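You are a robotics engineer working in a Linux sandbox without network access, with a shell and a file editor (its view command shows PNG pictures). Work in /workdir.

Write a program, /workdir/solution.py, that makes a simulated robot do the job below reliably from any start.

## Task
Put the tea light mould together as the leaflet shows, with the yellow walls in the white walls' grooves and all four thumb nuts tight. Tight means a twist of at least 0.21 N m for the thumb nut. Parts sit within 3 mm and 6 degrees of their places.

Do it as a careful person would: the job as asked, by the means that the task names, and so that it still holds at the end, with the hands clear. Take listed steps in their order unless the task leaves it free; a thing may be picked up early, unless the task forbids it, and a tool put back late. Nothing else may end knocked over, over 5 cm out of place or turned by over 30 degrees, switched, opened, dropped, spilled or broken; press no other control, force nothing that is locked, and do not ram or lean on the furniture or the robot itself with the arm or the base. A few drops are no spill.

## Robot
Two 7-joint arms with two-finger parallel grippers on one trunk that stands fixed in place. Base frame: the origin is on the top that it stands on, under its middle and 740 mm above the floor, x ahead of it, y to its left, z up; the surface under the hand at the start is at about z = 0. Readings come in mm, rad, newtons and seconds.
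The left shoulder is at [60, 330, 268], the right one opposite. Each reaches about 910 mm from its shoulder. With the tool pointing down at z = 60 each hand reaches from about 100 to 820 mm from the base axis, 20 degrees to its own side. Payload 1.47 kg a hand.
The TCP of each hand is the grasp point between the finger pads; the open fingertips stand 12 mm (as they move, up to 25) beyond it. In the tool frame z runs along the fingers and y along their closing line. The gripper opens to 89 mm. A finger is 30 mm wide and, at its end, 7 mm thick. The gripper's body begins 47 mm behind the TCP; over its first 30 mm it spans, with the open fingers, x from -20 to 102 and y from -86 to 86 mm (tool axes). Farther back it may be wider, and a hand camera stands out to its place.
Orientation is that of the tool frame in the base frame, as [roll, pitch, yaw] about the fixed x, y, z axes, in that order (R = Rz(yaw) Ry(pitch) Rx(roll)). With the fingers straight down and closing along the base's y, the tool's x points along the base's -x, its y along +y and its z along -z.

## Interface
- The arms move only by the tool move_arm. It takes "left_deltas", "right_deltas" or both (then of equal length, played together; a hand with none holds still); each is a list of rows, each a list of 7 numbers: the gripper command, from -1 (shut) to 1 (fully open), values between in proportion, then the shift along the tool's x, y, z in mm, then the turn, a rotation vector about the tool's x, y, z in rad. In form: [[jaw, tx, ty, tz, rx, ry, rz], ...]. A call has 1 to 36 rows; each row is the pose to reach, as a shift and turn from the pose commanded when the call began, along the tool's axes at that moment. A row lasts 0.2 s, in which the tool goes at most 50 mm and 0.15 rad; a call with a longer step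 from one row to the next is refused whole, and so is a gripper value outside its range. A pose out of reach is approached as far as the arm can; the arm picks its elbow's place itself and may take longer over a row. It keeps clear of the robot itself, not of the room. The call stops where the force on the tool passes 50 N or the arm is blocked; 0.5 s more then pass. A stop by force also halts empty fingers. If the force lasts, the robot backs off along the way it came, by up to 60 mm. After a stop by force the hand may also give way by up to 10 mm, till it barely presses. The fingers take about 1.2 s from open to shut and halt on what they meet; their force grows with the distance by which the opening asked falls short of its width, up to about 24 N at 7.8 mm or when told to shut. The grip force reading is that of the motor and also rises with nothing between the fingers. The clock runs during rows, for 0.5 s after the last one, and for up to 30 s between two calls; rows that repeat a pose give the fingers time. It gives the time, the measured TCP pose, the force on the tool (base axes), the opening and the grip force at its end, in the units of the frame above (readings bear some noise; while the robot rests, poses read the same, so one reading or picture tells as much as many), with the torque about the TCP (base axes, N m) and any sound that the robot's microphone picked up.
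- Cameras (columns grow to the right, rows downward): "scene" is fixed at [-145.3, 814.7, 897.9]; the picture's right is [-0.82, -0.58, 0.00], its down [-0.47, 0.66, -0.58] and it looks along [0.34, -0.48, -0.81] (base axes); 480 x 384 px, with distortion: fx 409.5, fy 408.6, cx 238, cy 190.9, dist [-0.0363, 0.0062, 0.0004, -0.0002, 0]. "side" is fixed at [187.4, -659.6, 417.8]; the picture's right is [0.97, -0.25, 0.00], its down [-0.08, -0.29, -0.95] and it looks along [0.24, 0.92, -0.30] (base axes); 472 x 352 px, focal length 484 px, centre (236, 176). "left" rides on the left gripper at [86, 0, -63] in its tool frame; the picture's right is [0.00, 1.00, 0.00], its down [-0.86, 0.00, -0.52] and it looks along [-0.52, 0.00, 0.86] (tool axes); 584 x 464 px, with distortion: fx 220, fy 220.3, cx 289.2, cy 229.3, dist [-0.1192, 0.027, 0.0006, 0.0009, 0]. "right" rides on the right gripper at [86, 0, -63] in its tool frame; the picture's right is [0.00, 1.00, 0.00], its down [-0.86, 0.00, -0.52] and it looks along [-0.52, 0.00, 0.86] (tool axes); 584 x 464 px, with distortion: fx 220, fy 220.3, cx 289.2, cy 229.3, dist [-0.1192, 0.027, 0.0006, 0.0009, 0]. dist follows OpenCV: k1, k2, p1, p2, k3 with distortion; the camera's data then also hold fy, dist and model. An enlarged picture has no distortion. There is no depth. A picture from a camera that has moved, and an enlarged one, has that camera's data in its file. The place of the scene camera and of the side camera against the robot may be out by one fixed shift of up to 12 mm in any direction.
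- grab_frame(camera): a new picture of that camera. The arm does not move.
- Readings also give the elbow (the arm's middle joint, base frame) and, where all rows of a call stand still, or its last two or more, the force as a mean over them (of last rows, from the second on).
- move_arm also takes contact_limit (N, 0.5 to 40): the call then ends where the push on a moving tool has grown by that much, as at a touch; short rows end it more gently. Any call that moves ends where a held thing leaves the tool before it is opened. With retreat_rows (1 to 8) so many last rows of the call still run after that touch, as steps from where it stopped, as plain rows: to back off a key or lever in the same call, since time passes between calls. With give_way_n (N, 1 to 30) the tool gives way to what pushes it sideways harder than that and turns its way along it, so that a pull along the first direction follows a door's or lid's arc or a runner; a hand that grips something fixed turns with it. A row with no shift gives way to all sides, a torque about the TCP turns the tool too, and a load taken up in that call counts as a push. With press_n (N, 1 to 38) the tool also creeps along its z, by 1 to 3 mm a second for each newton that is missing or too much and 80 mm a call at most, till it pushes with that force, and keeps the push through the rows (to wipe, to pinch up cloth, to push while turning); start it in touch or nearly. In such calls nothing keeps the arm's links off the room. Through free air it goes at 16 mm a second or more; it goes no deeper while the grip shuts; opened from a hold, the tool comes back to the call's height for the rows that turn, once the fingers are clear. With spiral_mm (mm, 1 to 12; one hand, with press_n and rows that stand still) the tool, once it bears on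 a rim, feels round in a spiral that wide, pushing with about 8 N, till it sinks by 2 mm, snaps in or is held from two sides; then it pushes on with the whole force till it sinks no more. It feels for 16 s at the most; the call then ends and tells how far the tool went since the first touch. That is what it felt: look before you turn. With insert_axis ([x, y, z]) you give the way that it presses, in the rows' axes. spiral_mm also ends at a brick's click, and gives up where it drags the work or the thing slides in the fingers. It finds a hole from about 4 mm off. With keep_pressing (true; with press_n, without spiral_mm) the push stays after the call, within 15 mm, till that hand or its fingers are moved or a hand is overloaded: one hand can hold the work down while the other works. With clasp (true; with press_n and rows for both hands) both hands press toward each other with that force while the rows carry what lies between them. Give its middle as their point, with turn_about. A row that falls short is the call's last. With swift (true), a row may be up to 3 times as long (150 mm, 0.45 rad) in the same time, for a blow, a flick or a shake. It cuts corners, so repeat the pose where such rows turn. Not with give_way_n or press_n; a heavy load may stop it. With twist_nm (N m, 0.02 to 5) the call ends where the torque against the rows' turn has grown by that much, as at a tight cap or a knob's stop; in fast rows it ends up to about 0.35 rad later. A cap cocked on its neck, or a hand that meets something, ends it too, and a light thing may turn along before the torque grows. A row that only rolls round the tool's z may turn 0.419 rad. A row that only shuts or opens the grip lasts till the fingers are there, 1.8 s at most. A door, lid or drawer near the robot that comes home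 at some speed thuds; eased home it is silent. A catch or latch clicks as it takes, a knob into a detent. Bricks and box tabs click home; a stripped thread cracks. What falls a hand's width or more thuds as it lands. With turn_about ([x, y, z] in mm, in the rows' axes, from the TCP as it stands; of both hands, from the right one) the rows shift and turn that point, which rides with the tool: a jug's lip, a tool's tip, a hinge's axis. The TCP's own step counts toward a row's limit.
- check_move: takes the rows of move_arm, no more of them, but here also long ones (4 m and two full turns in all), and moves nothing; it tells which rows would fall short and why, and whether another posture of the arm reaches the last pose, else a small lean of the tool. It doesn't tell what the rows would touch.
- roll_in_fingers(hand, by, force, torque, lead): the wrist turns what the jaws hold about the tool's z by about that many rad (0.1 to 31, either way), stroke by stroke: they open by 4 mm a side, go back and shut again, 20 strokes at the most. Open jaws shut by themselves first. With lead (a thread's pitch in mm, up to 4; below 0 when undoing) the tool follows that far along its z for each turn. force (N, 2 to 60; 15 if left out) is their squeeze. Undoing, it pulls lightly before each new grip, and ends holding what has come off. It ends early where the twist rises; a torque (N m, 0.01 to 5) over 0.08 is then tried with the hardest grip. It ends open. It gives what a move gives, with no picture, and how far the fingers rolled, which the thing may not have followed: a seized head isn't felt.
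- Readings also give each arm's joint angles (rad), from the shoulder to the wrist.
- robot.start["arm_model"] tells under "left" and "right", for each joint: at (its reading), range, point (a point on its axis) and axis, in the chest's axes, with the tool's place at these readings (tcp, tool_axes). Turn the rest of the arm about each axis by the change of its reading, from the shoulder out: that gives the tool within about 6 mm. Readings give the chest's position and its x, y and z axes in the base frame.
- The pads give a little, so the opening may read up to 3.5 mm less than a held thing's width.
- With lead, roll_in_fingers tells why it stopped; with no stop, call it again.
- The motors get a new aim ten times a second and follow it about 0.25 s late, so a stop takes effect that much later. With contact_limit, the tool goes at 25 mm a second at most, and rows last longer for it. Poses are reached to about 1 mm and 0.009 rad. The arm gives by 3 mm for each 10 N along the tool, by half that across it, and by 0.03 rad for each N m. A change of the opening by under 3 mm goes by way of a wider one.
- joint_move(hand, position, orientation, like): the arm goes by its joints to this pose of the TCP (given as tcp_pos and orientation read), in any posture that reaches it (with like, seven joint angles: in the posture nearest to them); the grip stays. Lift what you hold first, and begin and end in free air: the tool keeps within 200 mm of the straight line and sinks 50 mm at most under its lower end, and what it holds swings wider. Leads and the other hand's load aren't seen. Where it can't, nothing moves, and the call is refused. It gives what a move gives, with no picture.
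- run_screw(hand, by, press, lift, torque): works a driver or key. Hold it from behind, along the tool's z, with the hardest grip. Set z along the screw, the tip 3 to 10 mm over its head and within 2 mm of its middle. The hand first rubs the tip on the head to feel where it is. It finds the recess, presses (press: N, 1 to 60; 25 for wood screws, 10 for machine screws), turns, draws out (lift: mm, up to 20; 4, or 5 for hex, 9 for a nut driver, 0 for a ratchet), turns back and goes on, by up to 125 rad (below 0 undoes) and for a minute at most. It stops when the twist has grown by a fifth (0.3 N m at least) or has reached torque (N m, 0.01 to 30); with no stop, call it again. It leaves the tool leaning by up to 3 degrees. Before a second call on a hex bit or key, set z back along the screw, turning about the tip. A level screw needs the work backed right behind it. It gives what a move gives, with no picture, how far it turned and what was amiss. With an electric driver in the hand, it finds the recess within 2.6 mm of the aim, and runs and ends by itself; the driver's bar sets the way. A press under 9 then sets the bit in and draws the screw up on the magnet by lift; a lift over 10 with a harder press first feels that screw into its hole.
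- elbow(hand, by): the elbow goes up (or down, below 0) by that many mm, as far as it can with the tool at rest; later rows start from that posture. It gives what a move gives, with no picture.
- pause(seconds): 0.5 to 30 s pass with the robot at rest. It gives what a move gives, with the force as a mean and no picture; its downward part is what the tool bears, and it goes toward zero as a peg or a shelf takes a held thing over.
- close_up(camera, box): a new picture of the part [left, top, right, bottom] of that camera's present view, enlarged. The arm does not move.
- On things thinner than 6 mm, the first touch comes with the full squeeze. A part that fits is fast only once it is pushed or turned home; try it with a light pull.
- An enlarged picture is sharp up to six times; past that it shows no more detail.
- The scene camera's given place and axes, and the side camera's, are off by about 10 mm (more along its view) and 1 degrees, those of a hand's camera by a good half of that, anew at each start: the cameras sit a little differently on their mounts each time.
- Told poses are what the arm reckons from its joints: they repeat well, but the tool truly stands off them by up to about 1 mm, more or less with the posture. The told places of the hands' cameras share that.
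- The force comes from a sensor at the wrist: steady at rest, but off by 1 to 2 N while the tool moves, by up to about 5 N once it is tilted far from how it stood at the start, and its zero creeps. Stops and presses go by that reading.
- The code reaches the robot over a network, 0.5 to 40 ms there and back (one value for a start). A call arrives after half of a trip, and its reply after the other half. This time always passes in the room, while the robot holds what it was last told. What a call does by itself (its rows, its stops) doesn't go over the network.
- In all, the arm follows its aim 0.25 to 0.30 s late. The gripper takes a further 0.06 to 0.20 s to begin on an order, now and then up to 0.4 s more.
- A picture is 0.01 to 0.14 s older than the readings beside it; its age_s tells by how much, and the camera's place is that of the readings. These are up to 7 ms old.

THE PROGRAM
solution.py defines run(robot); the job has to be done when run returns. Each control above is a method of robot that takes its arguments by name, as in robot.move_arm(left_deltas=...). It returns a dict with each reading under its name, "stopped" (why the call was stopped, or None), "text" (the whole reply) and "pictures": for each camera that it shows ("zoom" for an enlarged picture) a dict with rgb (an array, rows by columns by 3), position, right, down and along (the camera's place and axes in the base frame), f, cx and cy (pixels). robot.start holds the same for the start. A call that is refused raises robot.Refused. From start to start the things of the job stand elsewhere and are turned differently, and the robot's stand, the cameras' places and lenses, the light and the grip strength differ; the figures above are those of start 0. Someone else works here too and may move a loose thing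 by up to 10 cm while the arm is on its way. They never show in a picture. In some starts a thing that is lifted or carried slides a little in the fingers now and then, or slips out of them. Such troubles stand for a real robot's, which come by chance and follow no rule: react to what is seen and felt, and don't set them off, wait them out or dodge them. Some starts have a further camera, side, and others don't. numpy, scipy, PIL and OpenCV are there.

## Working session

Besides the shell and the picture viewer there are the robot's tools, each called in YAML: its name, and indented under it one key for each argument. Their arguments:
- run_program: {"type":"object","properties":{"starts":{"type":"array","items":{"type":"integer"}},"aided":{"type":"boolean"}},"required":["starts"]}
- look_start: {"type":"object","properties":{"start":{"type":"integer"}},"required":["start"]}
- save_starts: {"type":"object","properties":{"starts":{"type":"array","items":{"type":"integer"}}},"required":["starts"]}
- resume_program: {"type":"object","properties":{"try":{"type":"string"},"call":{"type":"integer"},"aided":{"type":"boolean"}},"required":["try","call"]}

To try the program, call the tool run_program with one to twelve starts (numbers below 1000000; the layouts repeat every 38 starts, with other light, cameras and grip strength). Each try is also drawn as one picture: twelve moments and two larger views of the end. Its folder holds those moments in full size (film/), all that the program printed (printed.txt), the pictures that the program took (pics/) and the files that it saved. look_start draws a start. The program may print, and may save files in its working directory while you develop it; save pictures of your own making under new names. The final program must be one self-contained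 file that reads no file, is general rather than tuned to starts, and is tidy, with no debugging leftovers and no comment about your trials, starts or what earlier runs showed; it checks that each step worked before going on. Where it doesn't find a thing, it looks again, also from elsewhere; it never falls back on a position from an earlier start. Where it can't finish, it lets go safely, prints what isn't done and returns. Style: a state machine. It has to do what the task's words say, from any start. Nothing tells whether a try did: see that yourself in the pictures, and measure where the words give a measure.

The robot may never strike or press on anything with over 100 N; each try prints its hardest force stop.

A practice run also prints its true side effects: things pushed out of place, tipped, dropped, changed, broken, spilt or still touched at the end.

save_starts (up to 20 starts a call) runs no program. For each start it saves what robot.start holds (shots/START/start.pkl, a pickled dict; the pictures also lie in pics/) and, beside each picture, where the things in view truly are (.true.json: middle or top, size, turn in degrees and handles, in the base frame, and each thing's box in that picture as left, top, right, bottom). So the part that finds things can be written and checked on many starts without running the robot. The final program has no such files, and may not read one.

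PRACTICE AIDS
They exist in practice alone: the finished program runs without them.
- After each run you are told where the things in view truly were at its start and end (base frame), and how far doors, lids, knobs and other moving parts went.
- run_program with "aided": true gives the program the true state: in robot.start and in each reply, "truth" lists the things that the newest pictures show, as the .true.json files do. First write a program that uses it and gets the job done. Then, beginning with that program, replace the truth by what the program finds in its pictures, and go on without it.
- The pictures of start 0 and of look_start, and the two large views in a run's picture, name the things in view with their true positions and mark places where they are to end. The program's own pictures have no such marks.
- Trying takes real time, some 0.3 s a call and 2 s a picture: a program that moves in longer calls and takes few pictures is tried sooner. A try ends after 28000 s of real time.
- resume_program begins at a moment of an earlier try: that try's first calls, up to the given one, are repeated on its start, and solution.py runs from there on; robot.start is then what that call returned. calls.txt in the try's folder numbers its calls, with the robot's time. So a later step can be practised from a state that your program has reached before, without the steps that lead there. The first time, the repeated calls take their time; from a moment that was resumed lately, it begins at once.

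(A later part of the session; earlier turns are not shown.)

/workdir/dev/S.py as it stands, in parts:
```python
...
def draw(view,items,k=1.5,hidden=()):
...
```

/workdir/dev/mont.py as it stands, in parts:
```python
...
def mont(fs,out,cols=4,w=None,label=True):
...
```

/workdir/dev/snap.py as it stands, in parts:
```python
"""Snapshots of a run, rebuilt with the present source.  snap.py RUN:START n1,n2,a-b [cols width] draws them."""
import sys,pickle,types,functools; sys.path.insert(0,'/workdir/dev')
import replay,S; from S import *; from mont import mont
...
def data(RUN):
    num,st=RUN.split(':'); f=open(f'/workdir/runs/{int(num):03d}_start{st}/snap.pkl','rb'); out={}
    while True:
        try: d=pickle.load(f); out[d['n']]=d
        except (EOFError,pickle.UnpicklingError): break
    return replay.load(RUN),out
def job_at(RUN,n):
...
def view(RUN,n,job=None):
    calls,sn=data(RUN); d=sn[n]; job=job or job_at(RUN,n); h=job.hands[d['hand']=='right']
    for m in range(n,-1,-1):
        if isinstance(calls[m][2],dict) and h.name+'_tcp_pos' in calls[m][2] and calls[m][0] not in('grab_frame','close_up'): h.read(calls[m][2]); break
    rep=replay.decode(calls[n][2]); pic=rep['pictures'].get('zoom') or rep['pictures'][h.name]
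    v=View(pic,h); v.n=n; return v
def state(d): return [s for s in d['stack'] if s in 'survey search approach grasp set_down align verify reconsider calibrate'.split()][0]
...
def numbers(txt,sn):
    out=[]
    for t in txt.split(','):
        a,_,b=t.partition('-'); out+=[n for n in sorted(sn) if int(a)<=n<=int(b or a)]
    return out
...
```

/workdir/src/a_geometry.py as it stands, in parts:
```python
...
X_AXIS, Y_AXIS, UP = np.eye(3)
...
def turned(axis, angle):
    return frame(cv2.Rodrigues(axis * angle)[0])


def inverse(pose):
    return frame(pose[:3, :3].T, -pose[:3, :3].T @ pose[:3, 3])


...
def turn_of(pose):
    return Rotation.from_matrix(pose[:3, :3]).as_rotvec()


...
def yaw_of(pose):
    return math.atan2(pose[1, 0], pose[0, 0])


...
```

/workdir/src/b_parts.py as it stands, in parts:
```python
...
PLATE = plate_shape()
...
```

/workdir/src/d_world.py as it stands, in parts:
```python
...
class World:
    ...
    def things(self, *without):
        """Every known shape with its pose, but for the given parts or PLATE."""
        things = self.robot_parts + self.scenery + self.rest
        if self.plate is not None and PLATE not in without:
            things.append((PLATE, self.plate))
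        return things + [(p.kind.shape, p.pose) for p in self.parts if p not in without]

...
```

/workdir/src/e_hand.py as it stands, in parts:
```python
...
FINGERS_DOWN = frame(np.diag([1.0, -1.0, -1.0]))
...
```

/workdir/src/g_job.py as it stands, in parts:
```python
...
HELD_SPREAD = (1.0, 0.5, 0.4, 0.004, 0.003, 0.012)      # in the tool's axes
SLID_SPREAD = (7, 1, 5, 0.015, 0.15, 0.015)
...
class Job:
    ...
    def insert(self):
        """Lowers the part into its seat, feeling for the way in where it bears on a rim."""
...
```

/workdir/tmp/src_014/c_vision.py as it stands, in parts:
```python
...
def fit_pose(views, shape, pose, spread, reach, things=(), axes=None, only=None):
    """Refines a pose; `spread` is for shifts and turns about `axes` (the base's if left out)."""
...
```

```bash
cd /workdir; python3 dev/tr.py 16:47; echo; python3 dev/tr.py 16:60 | head -3;  python3 dev/tr.py 16:70 | head -3
```

```text
n0 t0 cpu16.9 survey -> choose C(297,-154,10) C(201,-60,10) L(276,192,20) L(273,265,20) S(427,348,20) S(521,290,20) B(146,-168,16) B(134,-241,16) N(377,-136,8) N(414,-243,8) N(393,-306,8) N(310,-264,8) missing [0, 0, 0, 0, 0] scenery 3 rest 1
n36 t46 cpu1.3 choose left C(201,-60,10) -> 1 [256.  79.  47.] cost 0.7 lean 0.00 open 56
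n44 t69 cpu0.0 grasp -> EXC Setback('the C is no longer between the fingers')
n48 t73 cpu5.1 search -> choose C(282,-51,10) missing [0, 0, 0, 0, 0] scenery 3 rest 1
n65 t92 cpu1.1 choose left C(282,-51,10) -> 0 [324.  81.  48.] cost 0.7 lean 0.00 open 56
n85 t118 cpu0.0 insert -> release h 0.7
n89 t124 cpu0.5 choose left C(298,-155,10) -> 1 [256.  79.  47.] cost 0.8 lean 0.00 open 56
n97 t132 cpu0.1 grasp -> EXC Setback('the arm was stopped in row 7 (left hand): the held thing left the tool; the commanded pose is now the measured one')
n102 t139 cpu4.9 search -> choose C#0(324,81,29) C(305,-153,10) missing [0, 0, 0, 0, 0] scenery 3 rest 1
n119 t158 cpu0.5 choose left C(305,-153,10) -> 1 [256.  79.  47.] cost 0.8 lean 0.00 open 56
n139 t183 cpu0.0 insert -> release h 0.0
n143 t189 cpu0.8 choose left L(276,192,20) -> 1 [290. 118.  66.] cost 3.1 lean 0.00 open 36
n163 t207 cpu0.0 insert -> release h 0.3
n167 t215 cpu0.2 choose left L(273,265,20) -> 0 [290.  42.  69.] cost 4.0 lean -0.25 open 36
n187 t233 cpu0.0 insert -> release h 0.0
n191 t242 cpu0.6 choose left S(427,348,20) -> 1 [213.  79.  66.] cost 3.1 lean 0.00 open 28
n211 t262 cpu0.0 insert -> release h 0.1
n215 t270 cpu0.2 choose left S(521,290,20) -> 0 [367.  76.  70.] cost 17.1 lean -0.50 open 22
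n217 t270 cpu0.3 approach -> EXC Setback('the arm was stopped in row 13 (left hand): the arm was blocked (hand on something outside); the commanded pose is now the measured one')
n223 t280 cpu1.0 search -> choose L#1(289,118,40) L#0(291,42,40) S#1(213,79,40) C#1(256,80,30) missing [0, 0, 0, 0, 0] scenery 3 rest 1
n240 t298 cpu0.2 choose left S(521,290,20) -> 0 [367.  88.  70.] cost 17.9 lean 0.50 open 18
n242 t298 cpu0.1 approach -> EXC Setback('the arm was stopped in row 9 (left hand): the arm was blocked (hand on something outside); the commanded pose is now the measured one')
n246 t305 cpu0.9 search -> choose  missing [0, 0, 0, 0, 0] scenery 3 rest 1
n263 t323 cpu0.3 choose left S(521,290,20) -> 0 [367.  76.  70.] cost 21.1 lean -0.50 open 18
n265 t323 cpu0.0 approach -> EXC Setback('the arm was stopped in row 13 (left hand): the arm was blocked (hand on something outside); the commanded pose is now the measured one')
n269 t331 cpu0.9 search -> choose  missing [0, 0, 0, 0, 0] scenery 3 rest 1
n286 t349 cpu0.2 choose left S(521,290,20) -> 0 [367.  88.  70.] cost 21.9 lean 0.50 open 18
n288 t349 cpu0.0 approach -> EXC Setback('the arm was stopped in row 9 (left hand): the arm was blocked (hand on something outside); the commanded pose is now the measured one')
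n292 t356 cpu0.9 search -> choose  missing [0, 0, 0, 0, 0] scenery 3 rest 1
n309 t373 cpu0.3 choose left S(521,290,20) -> 0 [367.  76.  70.] cost 25.0 lean -0.50 open 22
n311 t373 cpu0.0 approach -> EXC Setback('the arm was stopped in row 13 (left hand): the arm was blocked (hand on something outside); the commanded pose is now the measured one')
n313 t377 cpu0.0 recover -> EXC Setback('the arm was stopped in row 4 (left hand): the arm was blocked; the commanded pose is now the measured one')
n317 t382 cpu1.7 survey -> choose  missing [0, 0, 0, 0, 0] scenery 3 rest 1
n333 t396 cpu0.6 search -> choose  missing [0, 0, 0, 0, 0] scenery 3 rest 1
n350 t416 cpu0.2 choose left S(520,290,20) -> 0 [367.  88.  71.] cost 25.8 lean 0.50 open 18
n352 t416 cpu0.0 approach -> EXC Setback('the arm was stopped in row 9 (left hand): the arm was blocked (hand on something outside); the commanded pose is now the measured one')
n354 t420 cpu0.1 finish -> None

n0 t0 cpu5.0 survey -> EXC Setback('the plate was not seen well enough to check the camera')  missing [2, 2, 2, 2, 4] scenery 3 rest 0
n38 t50 cpu4.8 survey -> EXC Setback('the plate was not seen well enough to check the camera')  missing [2, 2, 2, 2, 4] scenery 3 rest 0
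n72 t94 cpu4.7 survey -> EXC Setback('the plate was not seen well enough to check the camera')  missing [2, 2, 2, 2, 4] scenery 3 rest 0
n0 t0 cpu1.7 survey -> EXC Setback('the plate was not found')  missing [2, 2, 2, 2, 4] scenery 0 rest 0
n22 t29 cpu1.7 survey -> EXC Setback('the plate was not found')  missing [2, 2, 2, 2, 4] scenery 0 rest 0
n42 t46 cpu1.6 survey -> EXC Setback('the plate was not found')  missing [2, 2, 2, 2, 4] scenery 0 rest 0
```

```bash
cd /workdir && python3 dev/tr.py 16:73
```

```text
n0 t0 cpu17.2 survey -> choose C(117,-95,10) C(183,-201,10) L(299,181,20) L(307,237,20) S(333,317,20) S(432,28,20) B(308,-223,16) B(290,-295,16) N(420,-155,8) N(358,76,8) N(399,-264,8) N(106,96,8) missing [0, 0, 0, 0, 0] scenery 3 rest 1
n36 t46 cpu5.5 choose right C(117,-95,10) -> 1 [248. -19.  47.] cost 3.7 lean 0.00 open 56
n75 t116 cpu0.0 insert -> release h -0.6
n80 t125 cpu2.6 choose left C(183,-201,10) -> 0 [245.  49.  48.] cost 3.7 lean 0.00 open 56
n102 t156 cpu0.0 insert -> release h -1.3
n107 t169 cpu1.4 choose left L(299,181,20) -> 0 [284.  16.  66.] cost 3.2 lean 0.00 open 36
n127 t191 cpu0.0 insert -> EXC Setback('the L stopped 7.5 mm over its seat') h 7.5
n130 t197 cpu0.4 reconsider -> carry left L(284,16,237) -> 1 [210.  14.  62.] cost 3.2 lean 0.00 open 36
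n147 t216 cpu0.0 insert -> EXC Setback('the L stopped 35.2 mm over its seat') h 35.2
n150 t221 cpu1.0 reconsider -> carry left L(208,12,227) -> None [260. 179.  49.] cost 3.2 lean 0.00 open 36
n166 t243 cpu0.1 verify -> EXC Setback('the L is not seen where it was left')
n169 t245 cpu11.8 search -> choose C#1(298,139,29) C#0(230,138,30) L#0(263,177,40) L(310,254,10 up [ 0. -1.  0.]) missing [0, 0, 0, 0, 0] scenery 3 rest 1
n186 t264 cpu1.4 search -> choose  missing [0, 0, 0, 0, 0] scenery 3 rest 1
n203 t292 cpu101.5 choose left L(310,254,10 up [ 0. -1.  0.]) -> None [263. -50. 172.] cost 42.1 lean -0.52 open 50
n224 t348 cpu93.7 choose left L(281,-61,110 up [ 1. -0.  0.]) -> None [286. -60.  34.] cost 11.4 lean 1.18 open 36
n243 t394 cpu1.4 carry -> EXC Setback('no clear way')
n276 t413 cpu0.7 reconsider -> carry left L(281,-60,110 up [ 1. -0.  0.]) -> None [274. -60.  34.] cost 11.4 lean 1.18 open 36
n297 t430 cpu98.5 choose left L(281,-60,20) -> 1 [264. 100.  66.] cost 3.7 lean 0.00 open 36
n318 t482 cpu0.0 insert -> release h 0.2
n322 t491 cpu57.7 choose right S(431,29,20) -> 1 [338. 141.  65.] cost 2.9 lean 0.00 open 28
n344 t546 cpu0.0 insert -> release h 0.6
n348 t554 cpu52.4 choose left S(334,318,20) -> 0 [186. 137.  66.] cost 3.1 lean 0.00 open 28
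n371 t611 cpu0.0 insert -> release h 0.5
n375 t618 cpu55.3 choose right B(308,-223,16) -> 1 [354. 141.  85.] cost 3.6 lean 0.00 open 52
n397 t674 cpu0.0 insert -> release h 0.4
n401 t681 cpu63.8 choose right B(290,-295,16) -> 0 [171. 138.  86.] cost 4.3 lean 0.00 open 52
n421 t733 cpu0.0 insert -> release h -0.8
n425 t740 cpu77.7 choose right N(420,-155,8) -> 3 [356. 102.  96.] cost 1.4 lean 0.00 open 43
n445 t789 cpu0.0 insert -> tighten h 5.1
n455 t958 cpu68.3 choose right N(399,-264,8) -> 0 [171.  99.  95.] cost 1.5 lean 0.00 open 43
n468 t1002 cpu0.3 align -> EXC Setback('the N has slid too far in the fingers')
n475 t1008 cpu0.7 reconsider -> carry right N(171,100,245) -> None [180. -59.  26.] cost 1.5 lean 0.00 open 43
n492 t1025 cpu1.8 search -> choose S#0(184,138,40) S#1(338,138,40) B#1(353,138,64) B#0(169,138,64) N#3T(353,100,76) N(180,-60,8) N(101,98,8) L#1(261,100,40) missing [0, 0, 0, 0, 0] scenery 3 rest 1
n531 t1047 cpu71.8 choose left N(180,-60,8) -> 0 [169. 100.  97.] cost 1.2 lean -0.00 open 43
n552 t1099 cpu0.0 insert -> tighten h 4.7
n560 t1244 cpu68.3 choose left N(101,98,8) -> 1 [354. 177.  97.] cost 1.8 lean 0.00 open 43
n582 t1299 cpu0.0 insert -> tighten h 6.5
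n583 t1301 cpu0.1 tighten -> EXC Setback('the nut did not come tight: the arm has no room for the strokes')
n587 t1360 cpu0.2 search -> EXC Setback('the arm was stopped in row 10 (left hand): the held thing left the tool; the commanded pose is now the measured one') B#0(168,142,64) N#0T(168,104,75) N#1(353,177,91) missing [0, 0, 0, 0, 0] scenery 3 rest 1
n592 t1366 cpu3.9 survey -> choose C#1(404,169,29) C#0(336,168,30) S#0(293,168,40) S#1(447,170,40) B#1(462,170,64) B#0(278,167,64) N#3T(462,132,76) N#0T(279,129,76) N#1(461,208,82) L#0(369,207,40) L#1(371,131,40) missing [0, 0, 0, 0, 0] scenery 3 rest 1
n609 t1384 cpu0.3 choose left N#1(461,208,82) -> None [461. 208. 103.] cost 6.9 lean 0.00 open 43
n614 t1392 cpu0.0 reach -> tighten
```

```bash
cd /workdir && python3 dev/replay.py 16:73 108 166 | cut -c1-230; python3 dev/snap.py 16:73 1-36 3 600
```

```text
111 move_ l 10  t173 [300.1, 181.4, 141.2] w 35.6 F [0.2, 0.0, 0.0] T [-0.01, 0.02, 0.01] 
112 pause l  {'seconds': 0.5} t174 [300.1, 181.2, 141.2] w 35.6 F [0.0, -0.3, 0.1] T [0.04, -0.01, 0.01] 
113 grab_frame
114 move_ l 4  t176 [299.3, 181.7, 91.0] w 35.6 F [-0.3, -0.1, 0.3] T [0.01, -0.03, -0.01] 
115 move_ l 12 {'contact_limit': 6} t178 [299.3, 181.8, 45.5] w 35.6 F [0.2, -0.2, 0.2] T [0.01, 0.03, 0.0] 
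116 grab_frame
117 move_ l 1  t180 [299.3, 181.8, 45.6] w 20.1 F [0.3, -0.1, 0.0] T [0.07, -0.16, 0.03] 
118 move_ l 7  t182 [298.6, 181.8, 150.9] w 20.1 F [0.2, -0.2, -2.0] T [0.04, 0.02, -0.01] 
120 move_ l 14  t185 [253.9, 13.2, 151.2] w 20.1 F [-0.1, 0.1, -1.7] T [-0.02, -0.01, 0.0] 
121 pause l  {'seconds': 0.5} t186 [254.0, 13.4, 151.2] w 20.1 F [0.2, -0.2, -1.4] T [0.03, 0.03, -0.01] 
122 close_up
123 move_ l 1  t187 [284.9, 14.4, 151.5] w 20.1 F [-0.2, -0.6, -1.6] T [0.08, -0.03, 0.0] 
124 move_ l 3  t189 [283.8, 14.0, 130.1] w 20.1 F [-0.2, -0.4, -1.5] T [0.05, -0.02, 0.01] 
125 pause l  {'seconds': 0.5} t190 [284.0, 14.3, 130.1] w 20.1 F [-0.3, -0.4, -1.4] T [0.06, -0.04, 0.0] 
126 close_up
127 move_ l 1  t191 [282.9, 16.5, 122.4] w 20.1 F [1.1, 2.8, -2.4] T [0.13, -0.09, -0.12] 
128 move_ l 22 {'contact_limit': 6} t195 [282.8, 14.2, 69.8] w 20.1 F [-0.1, -0.2, -1.6] T [0.03, -0.01, 0.01] stopped in row 19 (left hand): the force on the tool changed by as much as was asked; the commanded pose now lies on th
129 move_ l 4 {'press_n': 14, 'insert_axis': [-0.06395631828030929, 0.008574956320093263, 0.9979158579139504]} t196 [283.0, 14.2, 69.6] w 20.1 F [-3.5, 4.7, 13.2] T [0.31, 0.22, 0.0] 
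130 pause l  {'seconds': 0.5} t197 [283.1, 14.2, 69.6] w 20.1 F [-3.1, 4.6, 13.2] T [0.44, 0.22, 0.03] 
131 move_ l 18 {'contact_limit': 15} t202 [282.6, 14.7, 147.4] w 20.1 F [0.1, -0.1, -1.6] T [0.01, 0.01, 0.01] 
133 move_ l 5  t203 [282.6, 15.7, 259.1] w 20.1 F [0.1, -0.3, -1.8] T [0.04, 0.02, 0.0] 
134 pause l  {'seconds': 0.5} t204 [282.5, 15.6, 258.9] w 20.1 F [0.3, -0.8, -1.8] T [0.11, 0.05, 0.01] 
135 grab_frame
137 move_ l 25  t210 [209.4, 14.1, 146.6] w 20.1 F [-0.2, -0.5, -1.6] T [0.07, -0.03, 0.01] 
140 move_ l 2  t211 [239.8, 15.4, 147.1] w 20.1 F [0.2, -0.3, -1.3] T [0.06, 0.02, 0.0] 
141 pause l  {'seconds': 0.5} t212 [239.7, 15.3, 147.2] w 20.1 F [-0.1, -0.3, -1.6] T [0.06, -0.03, 0.0] 
142 close_up
143 move_ l 1  t213 [208.4, 13.0, 153.2] w 20.1 F [-0.2, -0.5, -2.0] T [0.07, -0.02, -0.01] 
144 move_ l 3  t214 [208.8, 12.2, 132.1] w 20.1 F [-0.4, -0.4, -1.8] T [0.05, -0.07, 0.0] 
145 pause l  {'seconds': 0.5} t216 [208.7, 12.2, 132.3] w 20.1 F [-0.4, -0.4, -1.6] T [0.05, -0.06, -0.01] 
146 close_up
147 move_ l 1  t216 [208.3, 12.9, 129.7] w 20.1 F [-0.1, -0.3, -1.5] T [0.04, -0.01, 0.0] 
148 move_ l 22 {'contact_limit': 6} t219 [208.3, 10.9, 121.1] w 20.1 F [0.1, -3.2, -1.9] T [-0.11, -0.01, 0.01] stopped in row 9 (left hand): the force on the tool changed by as much as was asked; the commanded pose now lies on th
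149 move_ l 4 {'press_n': 14, 'insert_axis': [-0.08589402986201553, -0.0005904632726961082, 0.9963041036687478]} t220 [208.0, 11.9, 104.2] w 20.1 F [-1.3, -2.0, 0.9] T [-0.37, 0.02, 0.1] 
150 pause l  {'seconds': 0.5} t221 [208.0, 11.9, 104.1] w 20.1 F [-1.5, -2.7, 0.6] T [-0.3, -0.02, 0.09] 
151 move_ l 12 {'contact_limit': 15} t225 [208.1, 11.9, 153.7] w 20.5 F [-0.3, -0.5, -15.6] T [0.04, 0.38, 0.0] 
153 move_ l 5  t226 [208.6, 11.9, 255.6] w 20.5 F [-0.2, 0.0, -15.7] T [-0.02, 0.37, 0.01] 
154 pause l  {'seconds': 0.5} t228 [208.7, 12.0, 255.5] w 20.5 F [-0.3, -0.2, -15.6] T [0.01, 0.37, 0.0] 
155 grab_frame
157 move_ l 14  t233 [259.7, 178.9, 149.5] w 20.5 F [-0.1, -0.2, -15.8] T [0.45, -0.01, 0.01] 
160 move_ l 2  t234 [259.6, 178.9, 149.5] w 20.5 F [0.1, -0.2, -15.8] T [0.44, 0.0, 0.0] 
161 pause l  {'seconds': 0.5} t235 [259.6, 178.9, 149.4] w 20.5 F [0.1, -0.2, -15.8] T [0.45, 0.0, 0.01] 
162 close_up
163 move_ l 6  t237 [263.7, 176.8, 68.4] w 20.1 F [-2.1, -1.2, 6.5] T [0.1, 0.13, 0.18] 
164 move_ l 13 {'contact_limit': 3} t238 [263.9, 176.6, 72.8] w 20.1 F [0.3, -0.1, -1.5] T [0.08, 0.02, 0.04] stopped in row 2 (left hand): the force on the tool changed by as much as was asked; the commanded pose now lies on the 
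165 move_ l 1  t240 [262.6, 178.1, 71.8] w 35.6 F [-0.2, -0.4, -0.3] T [0.07, -0.03, 0.01] 
166 move_ l 8  t243 [255.9, 178.7, 163.0] w 35.6 F [0.0, -0.6, -0.1] T [0.09, 0.01, 0.01] 
```

View /workdir/tmp/a.png

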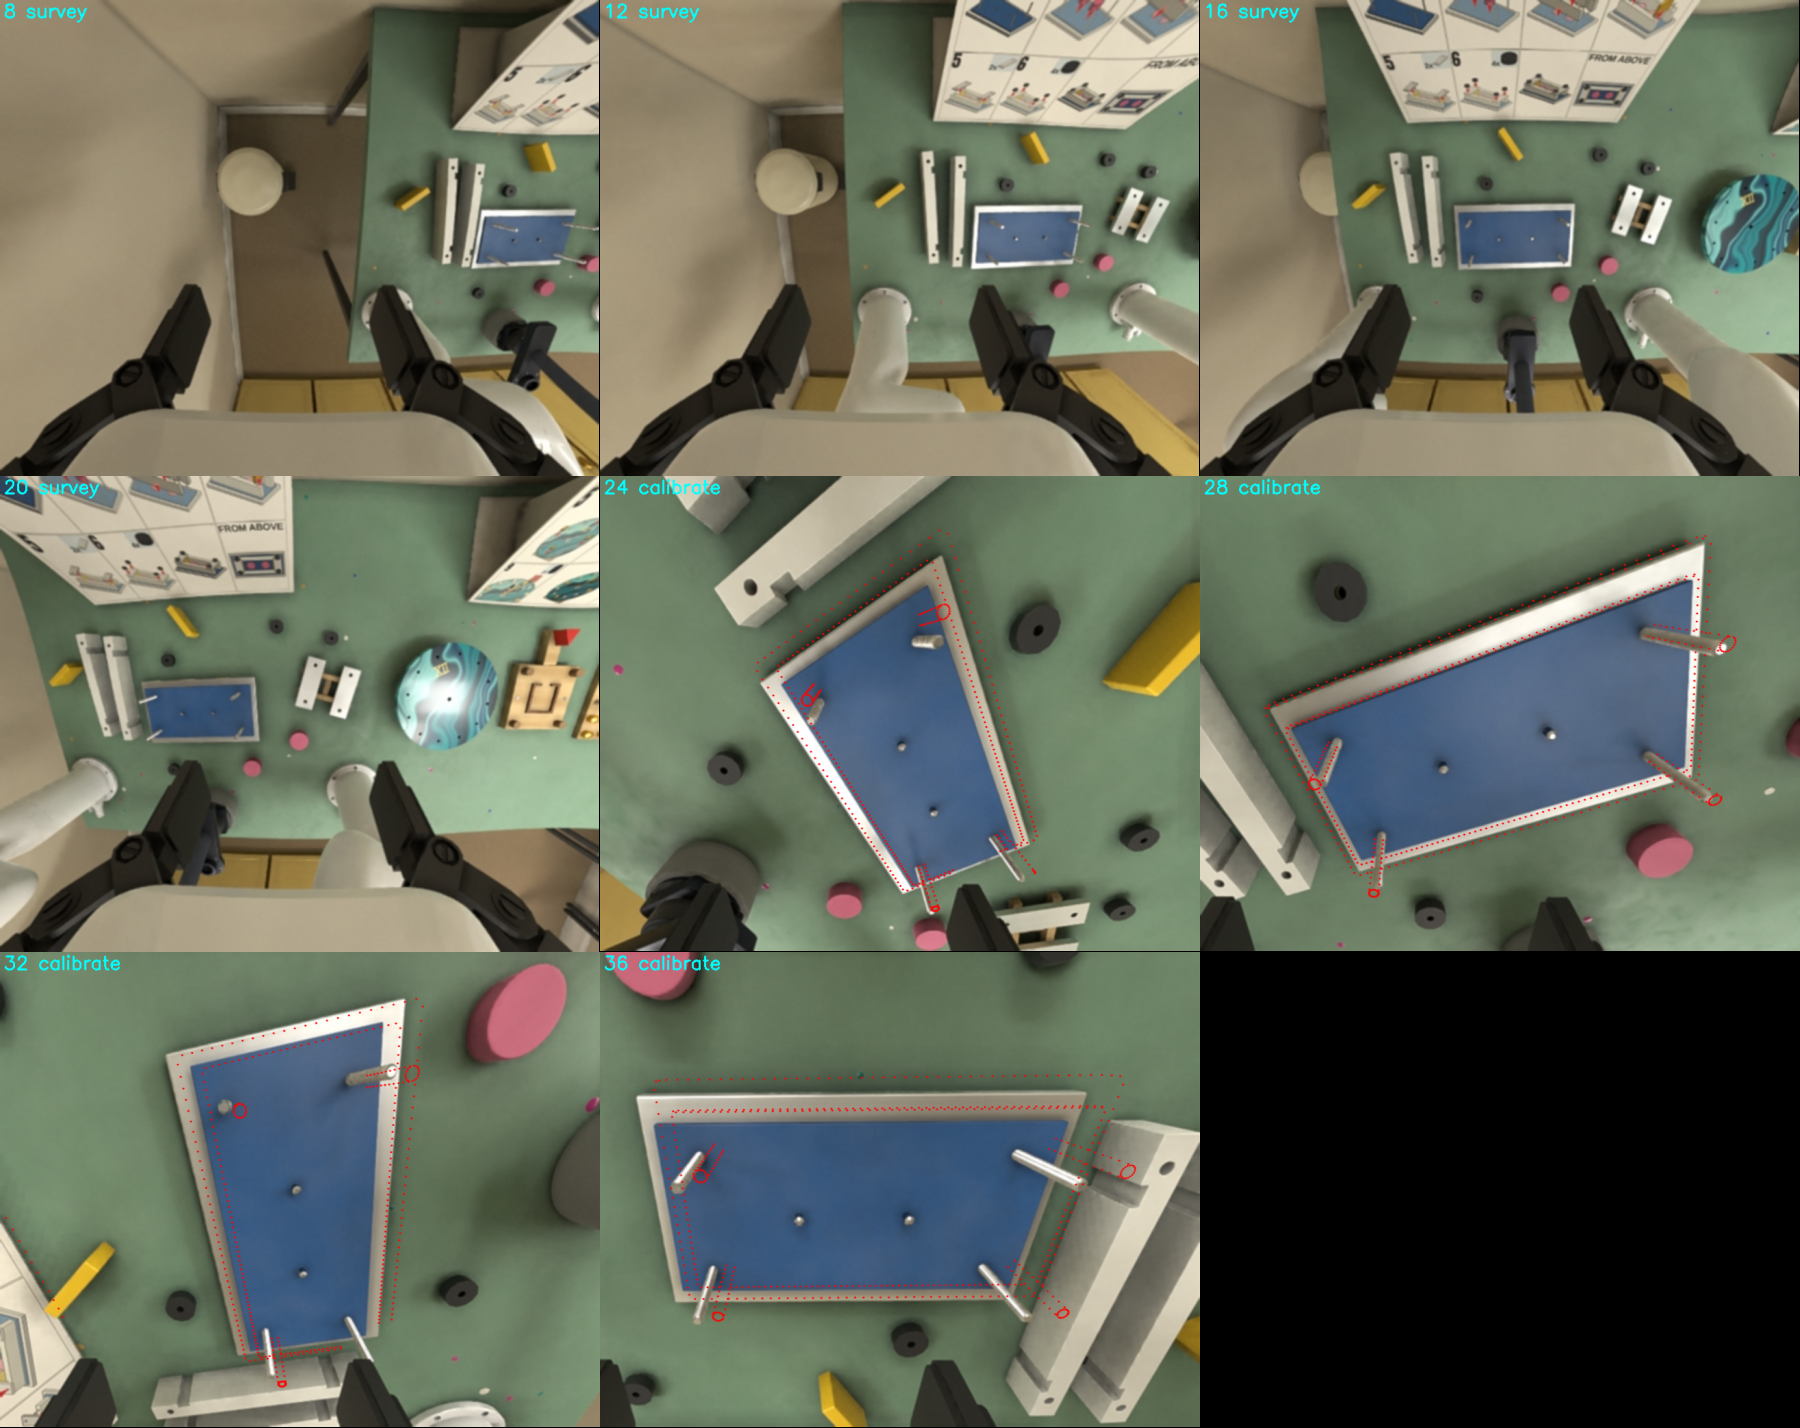

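```bash
cd /workdir && cat > tmp/h1.py <<'EOF'
import sys; sys.path.insert(0,'/workdir/dev')
from snap import *
RUN=sys.argv[1]; sn=data(RUN)[1]; ims=[]
for n in numbers(sys.argv[2],sn):
    j=job_at(RUN,n); v=view(RUN,n,j); w=j.world; part=j.part; d=j.d
    pose=v.tool@d['in_hand']; things=w.things(part,PLATE)
    fit=fit_pose([v],part.kind.shape,pose,HELD_SPREAD,3,things,v.tool)
    slid=fit_pose([v],part.kind.shape,pose,SLID_SPREAD,14,things,v.tool)
    slid=fit_pose([v],part.kind.shape,slid.pose,np.divide(SLID_SPREAD,3),3,things,v.tool)
    f=lambda p:np.r_[(inverse(v.tool)@p)[:3,3],100*turn_of(FINGERS_DOWN@inverse(v.tool)@p@turned(UP,-yaw_of(FINGERS_DOWN@d['in_hand'])))]
    print(n,'prior',f(pose),'\n   held',f(fit.pose),f'{fit.support:.2f} {fit.score:.2f} {fit.count}','\n   slid',f(slid.pose),f'{slid.support:.2f} {slid.score:.2f} {slid.count}')
    im=draw(v,[(part.kind.shape,fit.pose,(0,0,255)),(part.kind.shape,slid.pose,(255,0,0)),(PLATE,w.plate,(0,255,0))],2)
    cv2.putText(im,str(n),(5,25),0,.9,(255,255,0),2); ims.append(im)
mont(ims,'/workdir/tmp/a.png',2,900)
EOF
python3 tmp/h1.py 16:73 122,126,142,146; python3 - <<'EOF'
import sys; sys.path.insert(0,'/workdir/dev')
from snap import *
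for st in (39,44,47,50,53,55,63,69,73,74):
    RUN=f'16:{st}'; calls,sn=data(RUN); n=max(sn); j=job_at(RUN,n)
    for h in j.hands:
        if h.calibrated:
            d=inverse(h.told_mount)@h.mount; print(st,h.name,d[:3,3],np.degrees(turn_of(d)))
EOF
```

```text
122 prior [-1.01  0.   25.6   0.    0.    0.  ] 
   held [-0.93  0.02 25.92 -0.01  0.15  0.97] 0.98 0.65 64 
   slid [-1.24 -0.59 29.07 -0.26  1.01  0.73] 0.99 0.93 69
126 prior [-0.98  0.06 25.99 -0.18  0.34  0.  ] 
   held [-1.89 -0.61 25.58 -0.24  0.19  0.73] 0.86 0.66 70 
   slid [-2.19 -1.26 22.27 -0.84  7.37 -1.16] 0.94 0.75 71
142 prior [-2.19 -1.21 22.31 -1.11  7.33  0.04] 
   held [-1.93 -1.3  22.38 -1.13  7.36  0.47] 0.65 0.53 62 
   slid [-1.98 -0.6  28.74 -0.93  7.89  0.89] 0.98 0.92 62
146 prior [-1.98 -0.62 28.74 -0.82  7.9   0.03] 
   held [-1.97 -0.6  28.8  -0.83  7.88  0.01] 0.99 0.79 72 
   slid [-2.67 -1.57 17.81 -1.39 17.08 -0.97] 0.93 0.79 71
39 left [-4.9   2.67  2.41] [ 0.19 -0.4  -0.03]
39 right [-0.04 -4.7  -7.78] [0.19 0.82 0.17]
44 left [-0.57  0.57 -8.13] [-0.04 -0.15  0.32]
44 right [-0.58 -5.07  5.09] [ 1.35  0.54 -0.03]
47 left [ 0.17  2.6  -3.74] [ 0.36  0.18 -0.89]
50 left [-5.86  0.44 -7.97] [ 0.22 -0.55  0.11]
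53 left [ 0.19  1.25 -7.8 ] [-0.16 -0.16  0.57]
53 right [ 1.7   3.5  -0.96] [-0.2   0.35  0.11]
55 left [ 6.78  2.2  -8.72] [-0.43  0.54 -0.38]
63 left [ 3.66 -1.62  2.48] [0.02 0.16 0.28]
63 right [-10.24   0.28 -11.48] [0.43 0.14 0.14]
69 left [ 0.25 -1.04 -4.37] [ 0.02 -0.09  0.14]
69 right [-2.02  1.5   0.86] [0.21 0.35 0.19]
73 left [ 2.4  -3.3  -8.35] [-0.47  0.63 -0.39]
73 right [-1.5  -2.76  8.53] [-0.05 -0.27  0.01]
74 left [2.46 1.36 2.06] [ 0.3  -0.55 -0.12]
74 right [-4.13  2.45 -2.89] [0.16 0.15 0.16]
```

View /workdir/tmp/a.png

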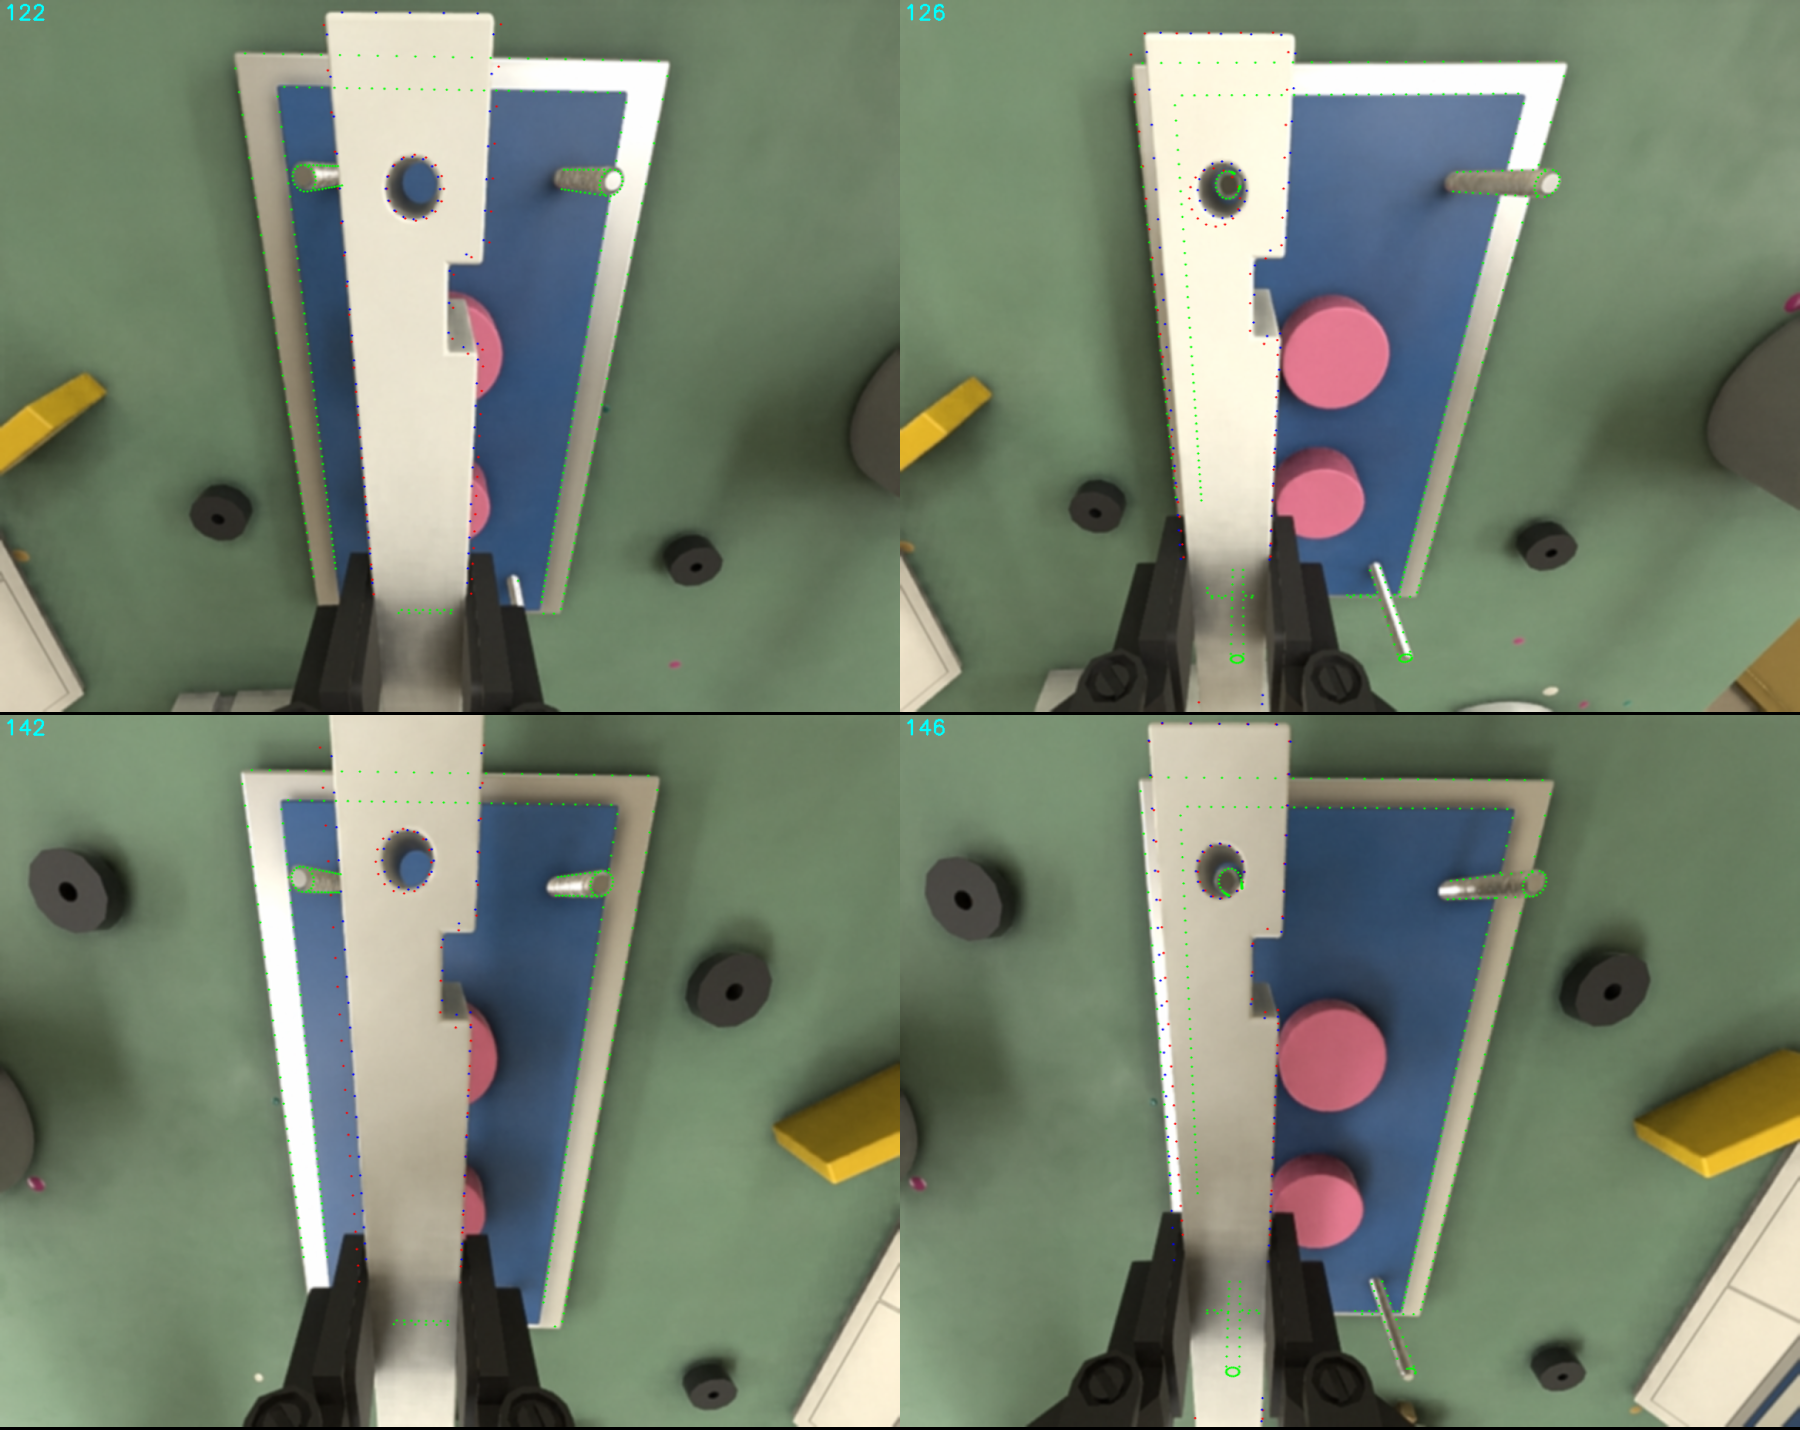

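```bash
cd /workdir && cat > tmp/h2.py <<'EOF'
import sys; sys.path.insert(0,'/workdir/dev')
from snap import *
for st in sys.argv[2:]:
  RUN=f'{sys.argv[1]}:{st}'; sn=data(RUN)[1]
  for n in sorted(sn):
    d=sn[n]
    if 'look_at_load' not in d['stack']: continue
    j=job_at(RUN,n); v=view(RUN,n,j); w=j.world; part=j.part
    pose=v.tool@d['in_hand']; things=w.things(part,PLATE)
    fit=fit_pose([v],part.kind.shape,pose,HELD_SPREAD,3,things,v.tool)
    slid=fit_pose([v],part.kind.shape,pose,SLID_SPREAD,14,things,v.tool)
    slid=fit_pose([v],part.kind.shape,slid.pose,np.divide(SLID_SPREAD,3),3,things,v.tool)
    def f(p):
        q=inverse(v.tool)@p; return ' '.join(f'{x:5.1f}' for x in np.r_[q[:3,3]-d['in_hand'][:3,3],100*turn_of(q@inverse(d['in_hand']))])
    print(st,f'{n:3d}',d['hand'][0],part.kind.name[-9:].rjust(9),state(d)[:3],'|',f(fit.pose),f'{fit.support:.2f} {fit.score:.2f} {fit.count:3d} |',f(slid.pose),f'{slid.support:.2f} {slid.score:.2f}','*' if slid.score>1.12*fit.score else '',flush=True)
EOF
(python3 tmp/h2.py 16 39 44 47 50 53 > tmp/h2a.txt &); python3 tmp/h2.py 16 55 63 69 73 74 > tmp/h2b.txt; sleep 8; cat tmp/h2a.txt tmp/h2b.txt > tmp/h2.txt; wc -l tmp/h2.txt; grep '\*' tmp/h2.txt; echo; grep '^73' tmp/h2.txt | grep -v '\*'
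```

```text
258 tmp/h2.txt
50 174 l hort wall ali |  -0.2   0.1   0.2   0.1   0.0   0.3 0.94 0.85  49 |  -1.2   0.1   2.8   0.3   2.2   0.3 1.00 0.96 *
50 212 l hort wall set |  -0.2   0.1   0.3   0.1  -0.0   0.2 0.98 0.78  49 |  -1.6   0.3   3.3   0.5  -1.4  -0.2 1.00 0.92 *
53 101 l long wall ali |   0.0   0.0   0.8   0.0  -0.3   0.2 0.97 0.83  61 |  -0.0   0.0   2.5   0.0  -1.2   0.1 0.97 0.93 *
53 441 r thumb nut set |  -0.1  -0.2   0.1   0.0  -0.0   0.0 0.70 0.50  40 |  -5.4  -0.4   7.0   0.0  12.8   0.0 0.95 0.64 *
55 174 l hort wall ali |   0.2  -0.3   0.0  -0.1  -0.1   0.7 1.00 0.84  36 |   1.8   0.3  -3.2  -0.8  -2.2   0.1 1.00 0.94 *
63 132 l long wall ali |  -0.0  -0.2   0.1  -0.0  -0.1   0.2 0.69 0.59  59 |   0.1   0.2   3.9   0.1  -0.7   0.1 0.98 0.95 *
73 122 l long wall ali |   0.1   0.0   0.3  -0.0  -0.2  -1.0 0.98 0.65  64 |  -0.2  -0.6   3.5  -0.3  -1.0  -0.7 0.99 0.93 *
73 126 l long wall ali |  -0.9  -0.7  -0.4  -0.1   0.1  -0.7 0.86 0.66  70 |  -1.2  -1.3  -3.7  -0.7  -7.0   1.2 0.94 0.75 *
73 142 l long wall ali |   0.3  -0.1   0.1  -0.0  -0.0  -0.4 0.65 0.53  62 |   0.2   0.6   6.4   0.2  -0.6  -0.8 0.98 0.92 *
73 162 l long wall set |  -0.8   0.8  -0.2   0.1   0.2  -0.6 0.88 0.61  85 |   0.3   0.5   0.7   0.4   6.6  -0.1 0.99 0.82 *
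73 470 r thumb nut ali |  -0.5  -0.1  -0.1  -0.0   0.0   0.0 0.00 0.10  26 |   0.3   0.2  -4.8   0.1   0.8  -0.0 1.00 0.86 *

73  70 r ould core ali |  -0.8   0.1   0.1   0.0   0.1   0.0 1.00 0.72  16 |  -0.1   0.1  -0.4   0.1   1.7  -0.0 1.00 0.75 
73  74 r ould core ali |  -0.1   0.0   0.1  -0.0   0.1   0.0 1.00 0.84  16 |   0.9   0.1  -0.6  -0.1   1.6   0.0 1.00 0.85 
73  97 l ould core ali |   0.0  -0.5  -0.2   0.0  -0.1  -0.0 1.00 0.77  18 |  -0.1  -0.6  -0.2   0.5  -1.4   0.0 1.00 0.80 
73 101 l ould core ali |   0.0  -0.2  -0.1   0.0  -0.1   0.0 1.00 0.78  18 |  -0.7  -0.2   0.4   0.4  -2.3   0.0 1.00 0.81 
73 146 l long wall ali |   0.0   0.0   0.1  -0.0   0.0   0.0 0.99 0.79  72 |  -0.7  -0.9 -10.9  -0.6  -9.2   1.0 0.93 0.79 
73 219 l long wall set |  -0.3  -0.0   0.3  -0.3  -0.4  -0.9 1.00 0.92 112 |  -0.4  -0.1   0.3  -0.7  -0.4  -0.6 1.00 0.92 
73 292 l long wall set |  -1.2  -0.6   1.0  -0.2  -0.2  -0.9 0.87 0.68 123 |  -1.1  -0.6   1.3  -0.4  -0.1  -0.8 0.88 0.69 
73 313 l long wall ali |  -0.0  -0.6   0.1  -0.1  -0.0  -0.6 0.98 0.94  63 |  -0.1  -0.6  -0.1  -0.2  -0.6  -0.6 0.98 0.94 
73 317 l long wall ali |   0.0  -0.1   0.0  -0.0   0.0   0.1 0.99 0.78  68 |   0.1  -0.1   0.6  -0.0   0.6   0.1 0.99 0.77 
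73 339 r hort wall ali |  -0.1   0.1  -0.1   0.2   0.0  -0.1 1.00 0.86  46 |   0.1   0.1  -0.6   0.7   1.8  -0.1 1.00 0.86 
73 343 r hort wall ali |   0.2   0.1  -0.4   0.1  -0.0  -0.2 1.00 0.88  50 |   0.5   0.0  -0.7   0.4   0.3  -0.1 1.00 0.89 
73 366 l hort wall ali |  -0.0  -0.6   0.0  -0.1  -0.1  -0.8 1.00 0.89  46 |  -0.1  -0.6  -0.0  -0.0   2.0  -0.5 1.00 0.94 
73 370 l hort wall ali |   0.2   0.0  -0.3   0.0  -0.1   0.0 1.00 0.91  50 |   0.3   0.0  -0.5   0.1  -1.1   0.1 1.00 0.94 
73 392 r clamp bar ali |  -0.1   0.2   0.0   0.0   0.0   0.0 0.86 0.71 101 |   0.1   0.2  -0.0   0.1  -0.1   0.1 0.88 0.70 
73 396 r clamp bar ali |   0.2  -0.0  -0.1   0.0   0.0   0.0 1.00 0.76 101 |   0.2  -0.0  -0.1   0.1   0.1   0.0 1.00 0.76 
73 416 r clamp bar ali |  -0.1   0.1   0.0   0.0   0.0   0.1 0.84 0.70 101 |  -0.2   0.2   0.0   0.1   0.0   0.1 0.84 0.71 
73 420 r clamp bar ali |   0.0  -0.0  -0.1   0.0  -0.0   0.0 0.84 0.68 101 |  -0.9   0.0   0.2   0.0   0.6  -0.0 0.81 0.69 
73 440 r thumb nut ali |  -0.1   0.2  -0.3   0.0  -0.1  -0.0 1.00 0.89  40 |   0.4   0.2  -0.7   0.1  -0.3   0.0 1.00 0.90 
73 444 r thumb nut ali |   0.1   0.0  -0.1   0.0  -0.0   0.0 1.00 0.87  40 |   0.4  -0.0  -0.4   0.1  -0.1   0.0 1.00 0.88 
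73 474 r thumb nut ali |  -0.0  -0.0  -0.0  -0.0  -0.0  -0.0 1.00 0.87  28 |   0.0  -0.0  -0.1  -0.0  -0.2   0.0 1.00 0.87 
73 487 r thumb nut set |   0.1   0.0  -0.0   0.0   0.0   0.0 1.00 0.92  36 |   0.4  -0.0  -0.3   0.0   0.6  -0.0 1.00 0.92 
73 547 l thumb nut ali |  -0.2  -0.7  -0.2  -0.1  -0.0   0.0 1.00 0.82  38 |   0.0  -0.7  -0.4  -0.6  -0.6  -0.0 1.00 0.83 
73 551 l thumb nut ali |   0.0  -0.1  -0.0  -0.0  -0.0  -0.0 1.00 0.74  38 |   0.1  -0.1  -0.1  -0.4  -0.3  -0.0 1.00 0.74 
73 577 l thumb nut ali |  -0.1  -0.7  -0.1  -0.1  -0.0   0.0 1.00 0.87  42 |   0.1  -0.7  -0.4  -0.8  -0.2  -0.0 1.00 0.87 
73 581 l thumb nut ali |   0.1  -0.0  -0.1  -0.1  -0.0  -0.0 1.00 0.81  42 |   0.3   0.0  -0.3  -0.6   0.1  -0.0 1.00 0.82 
```

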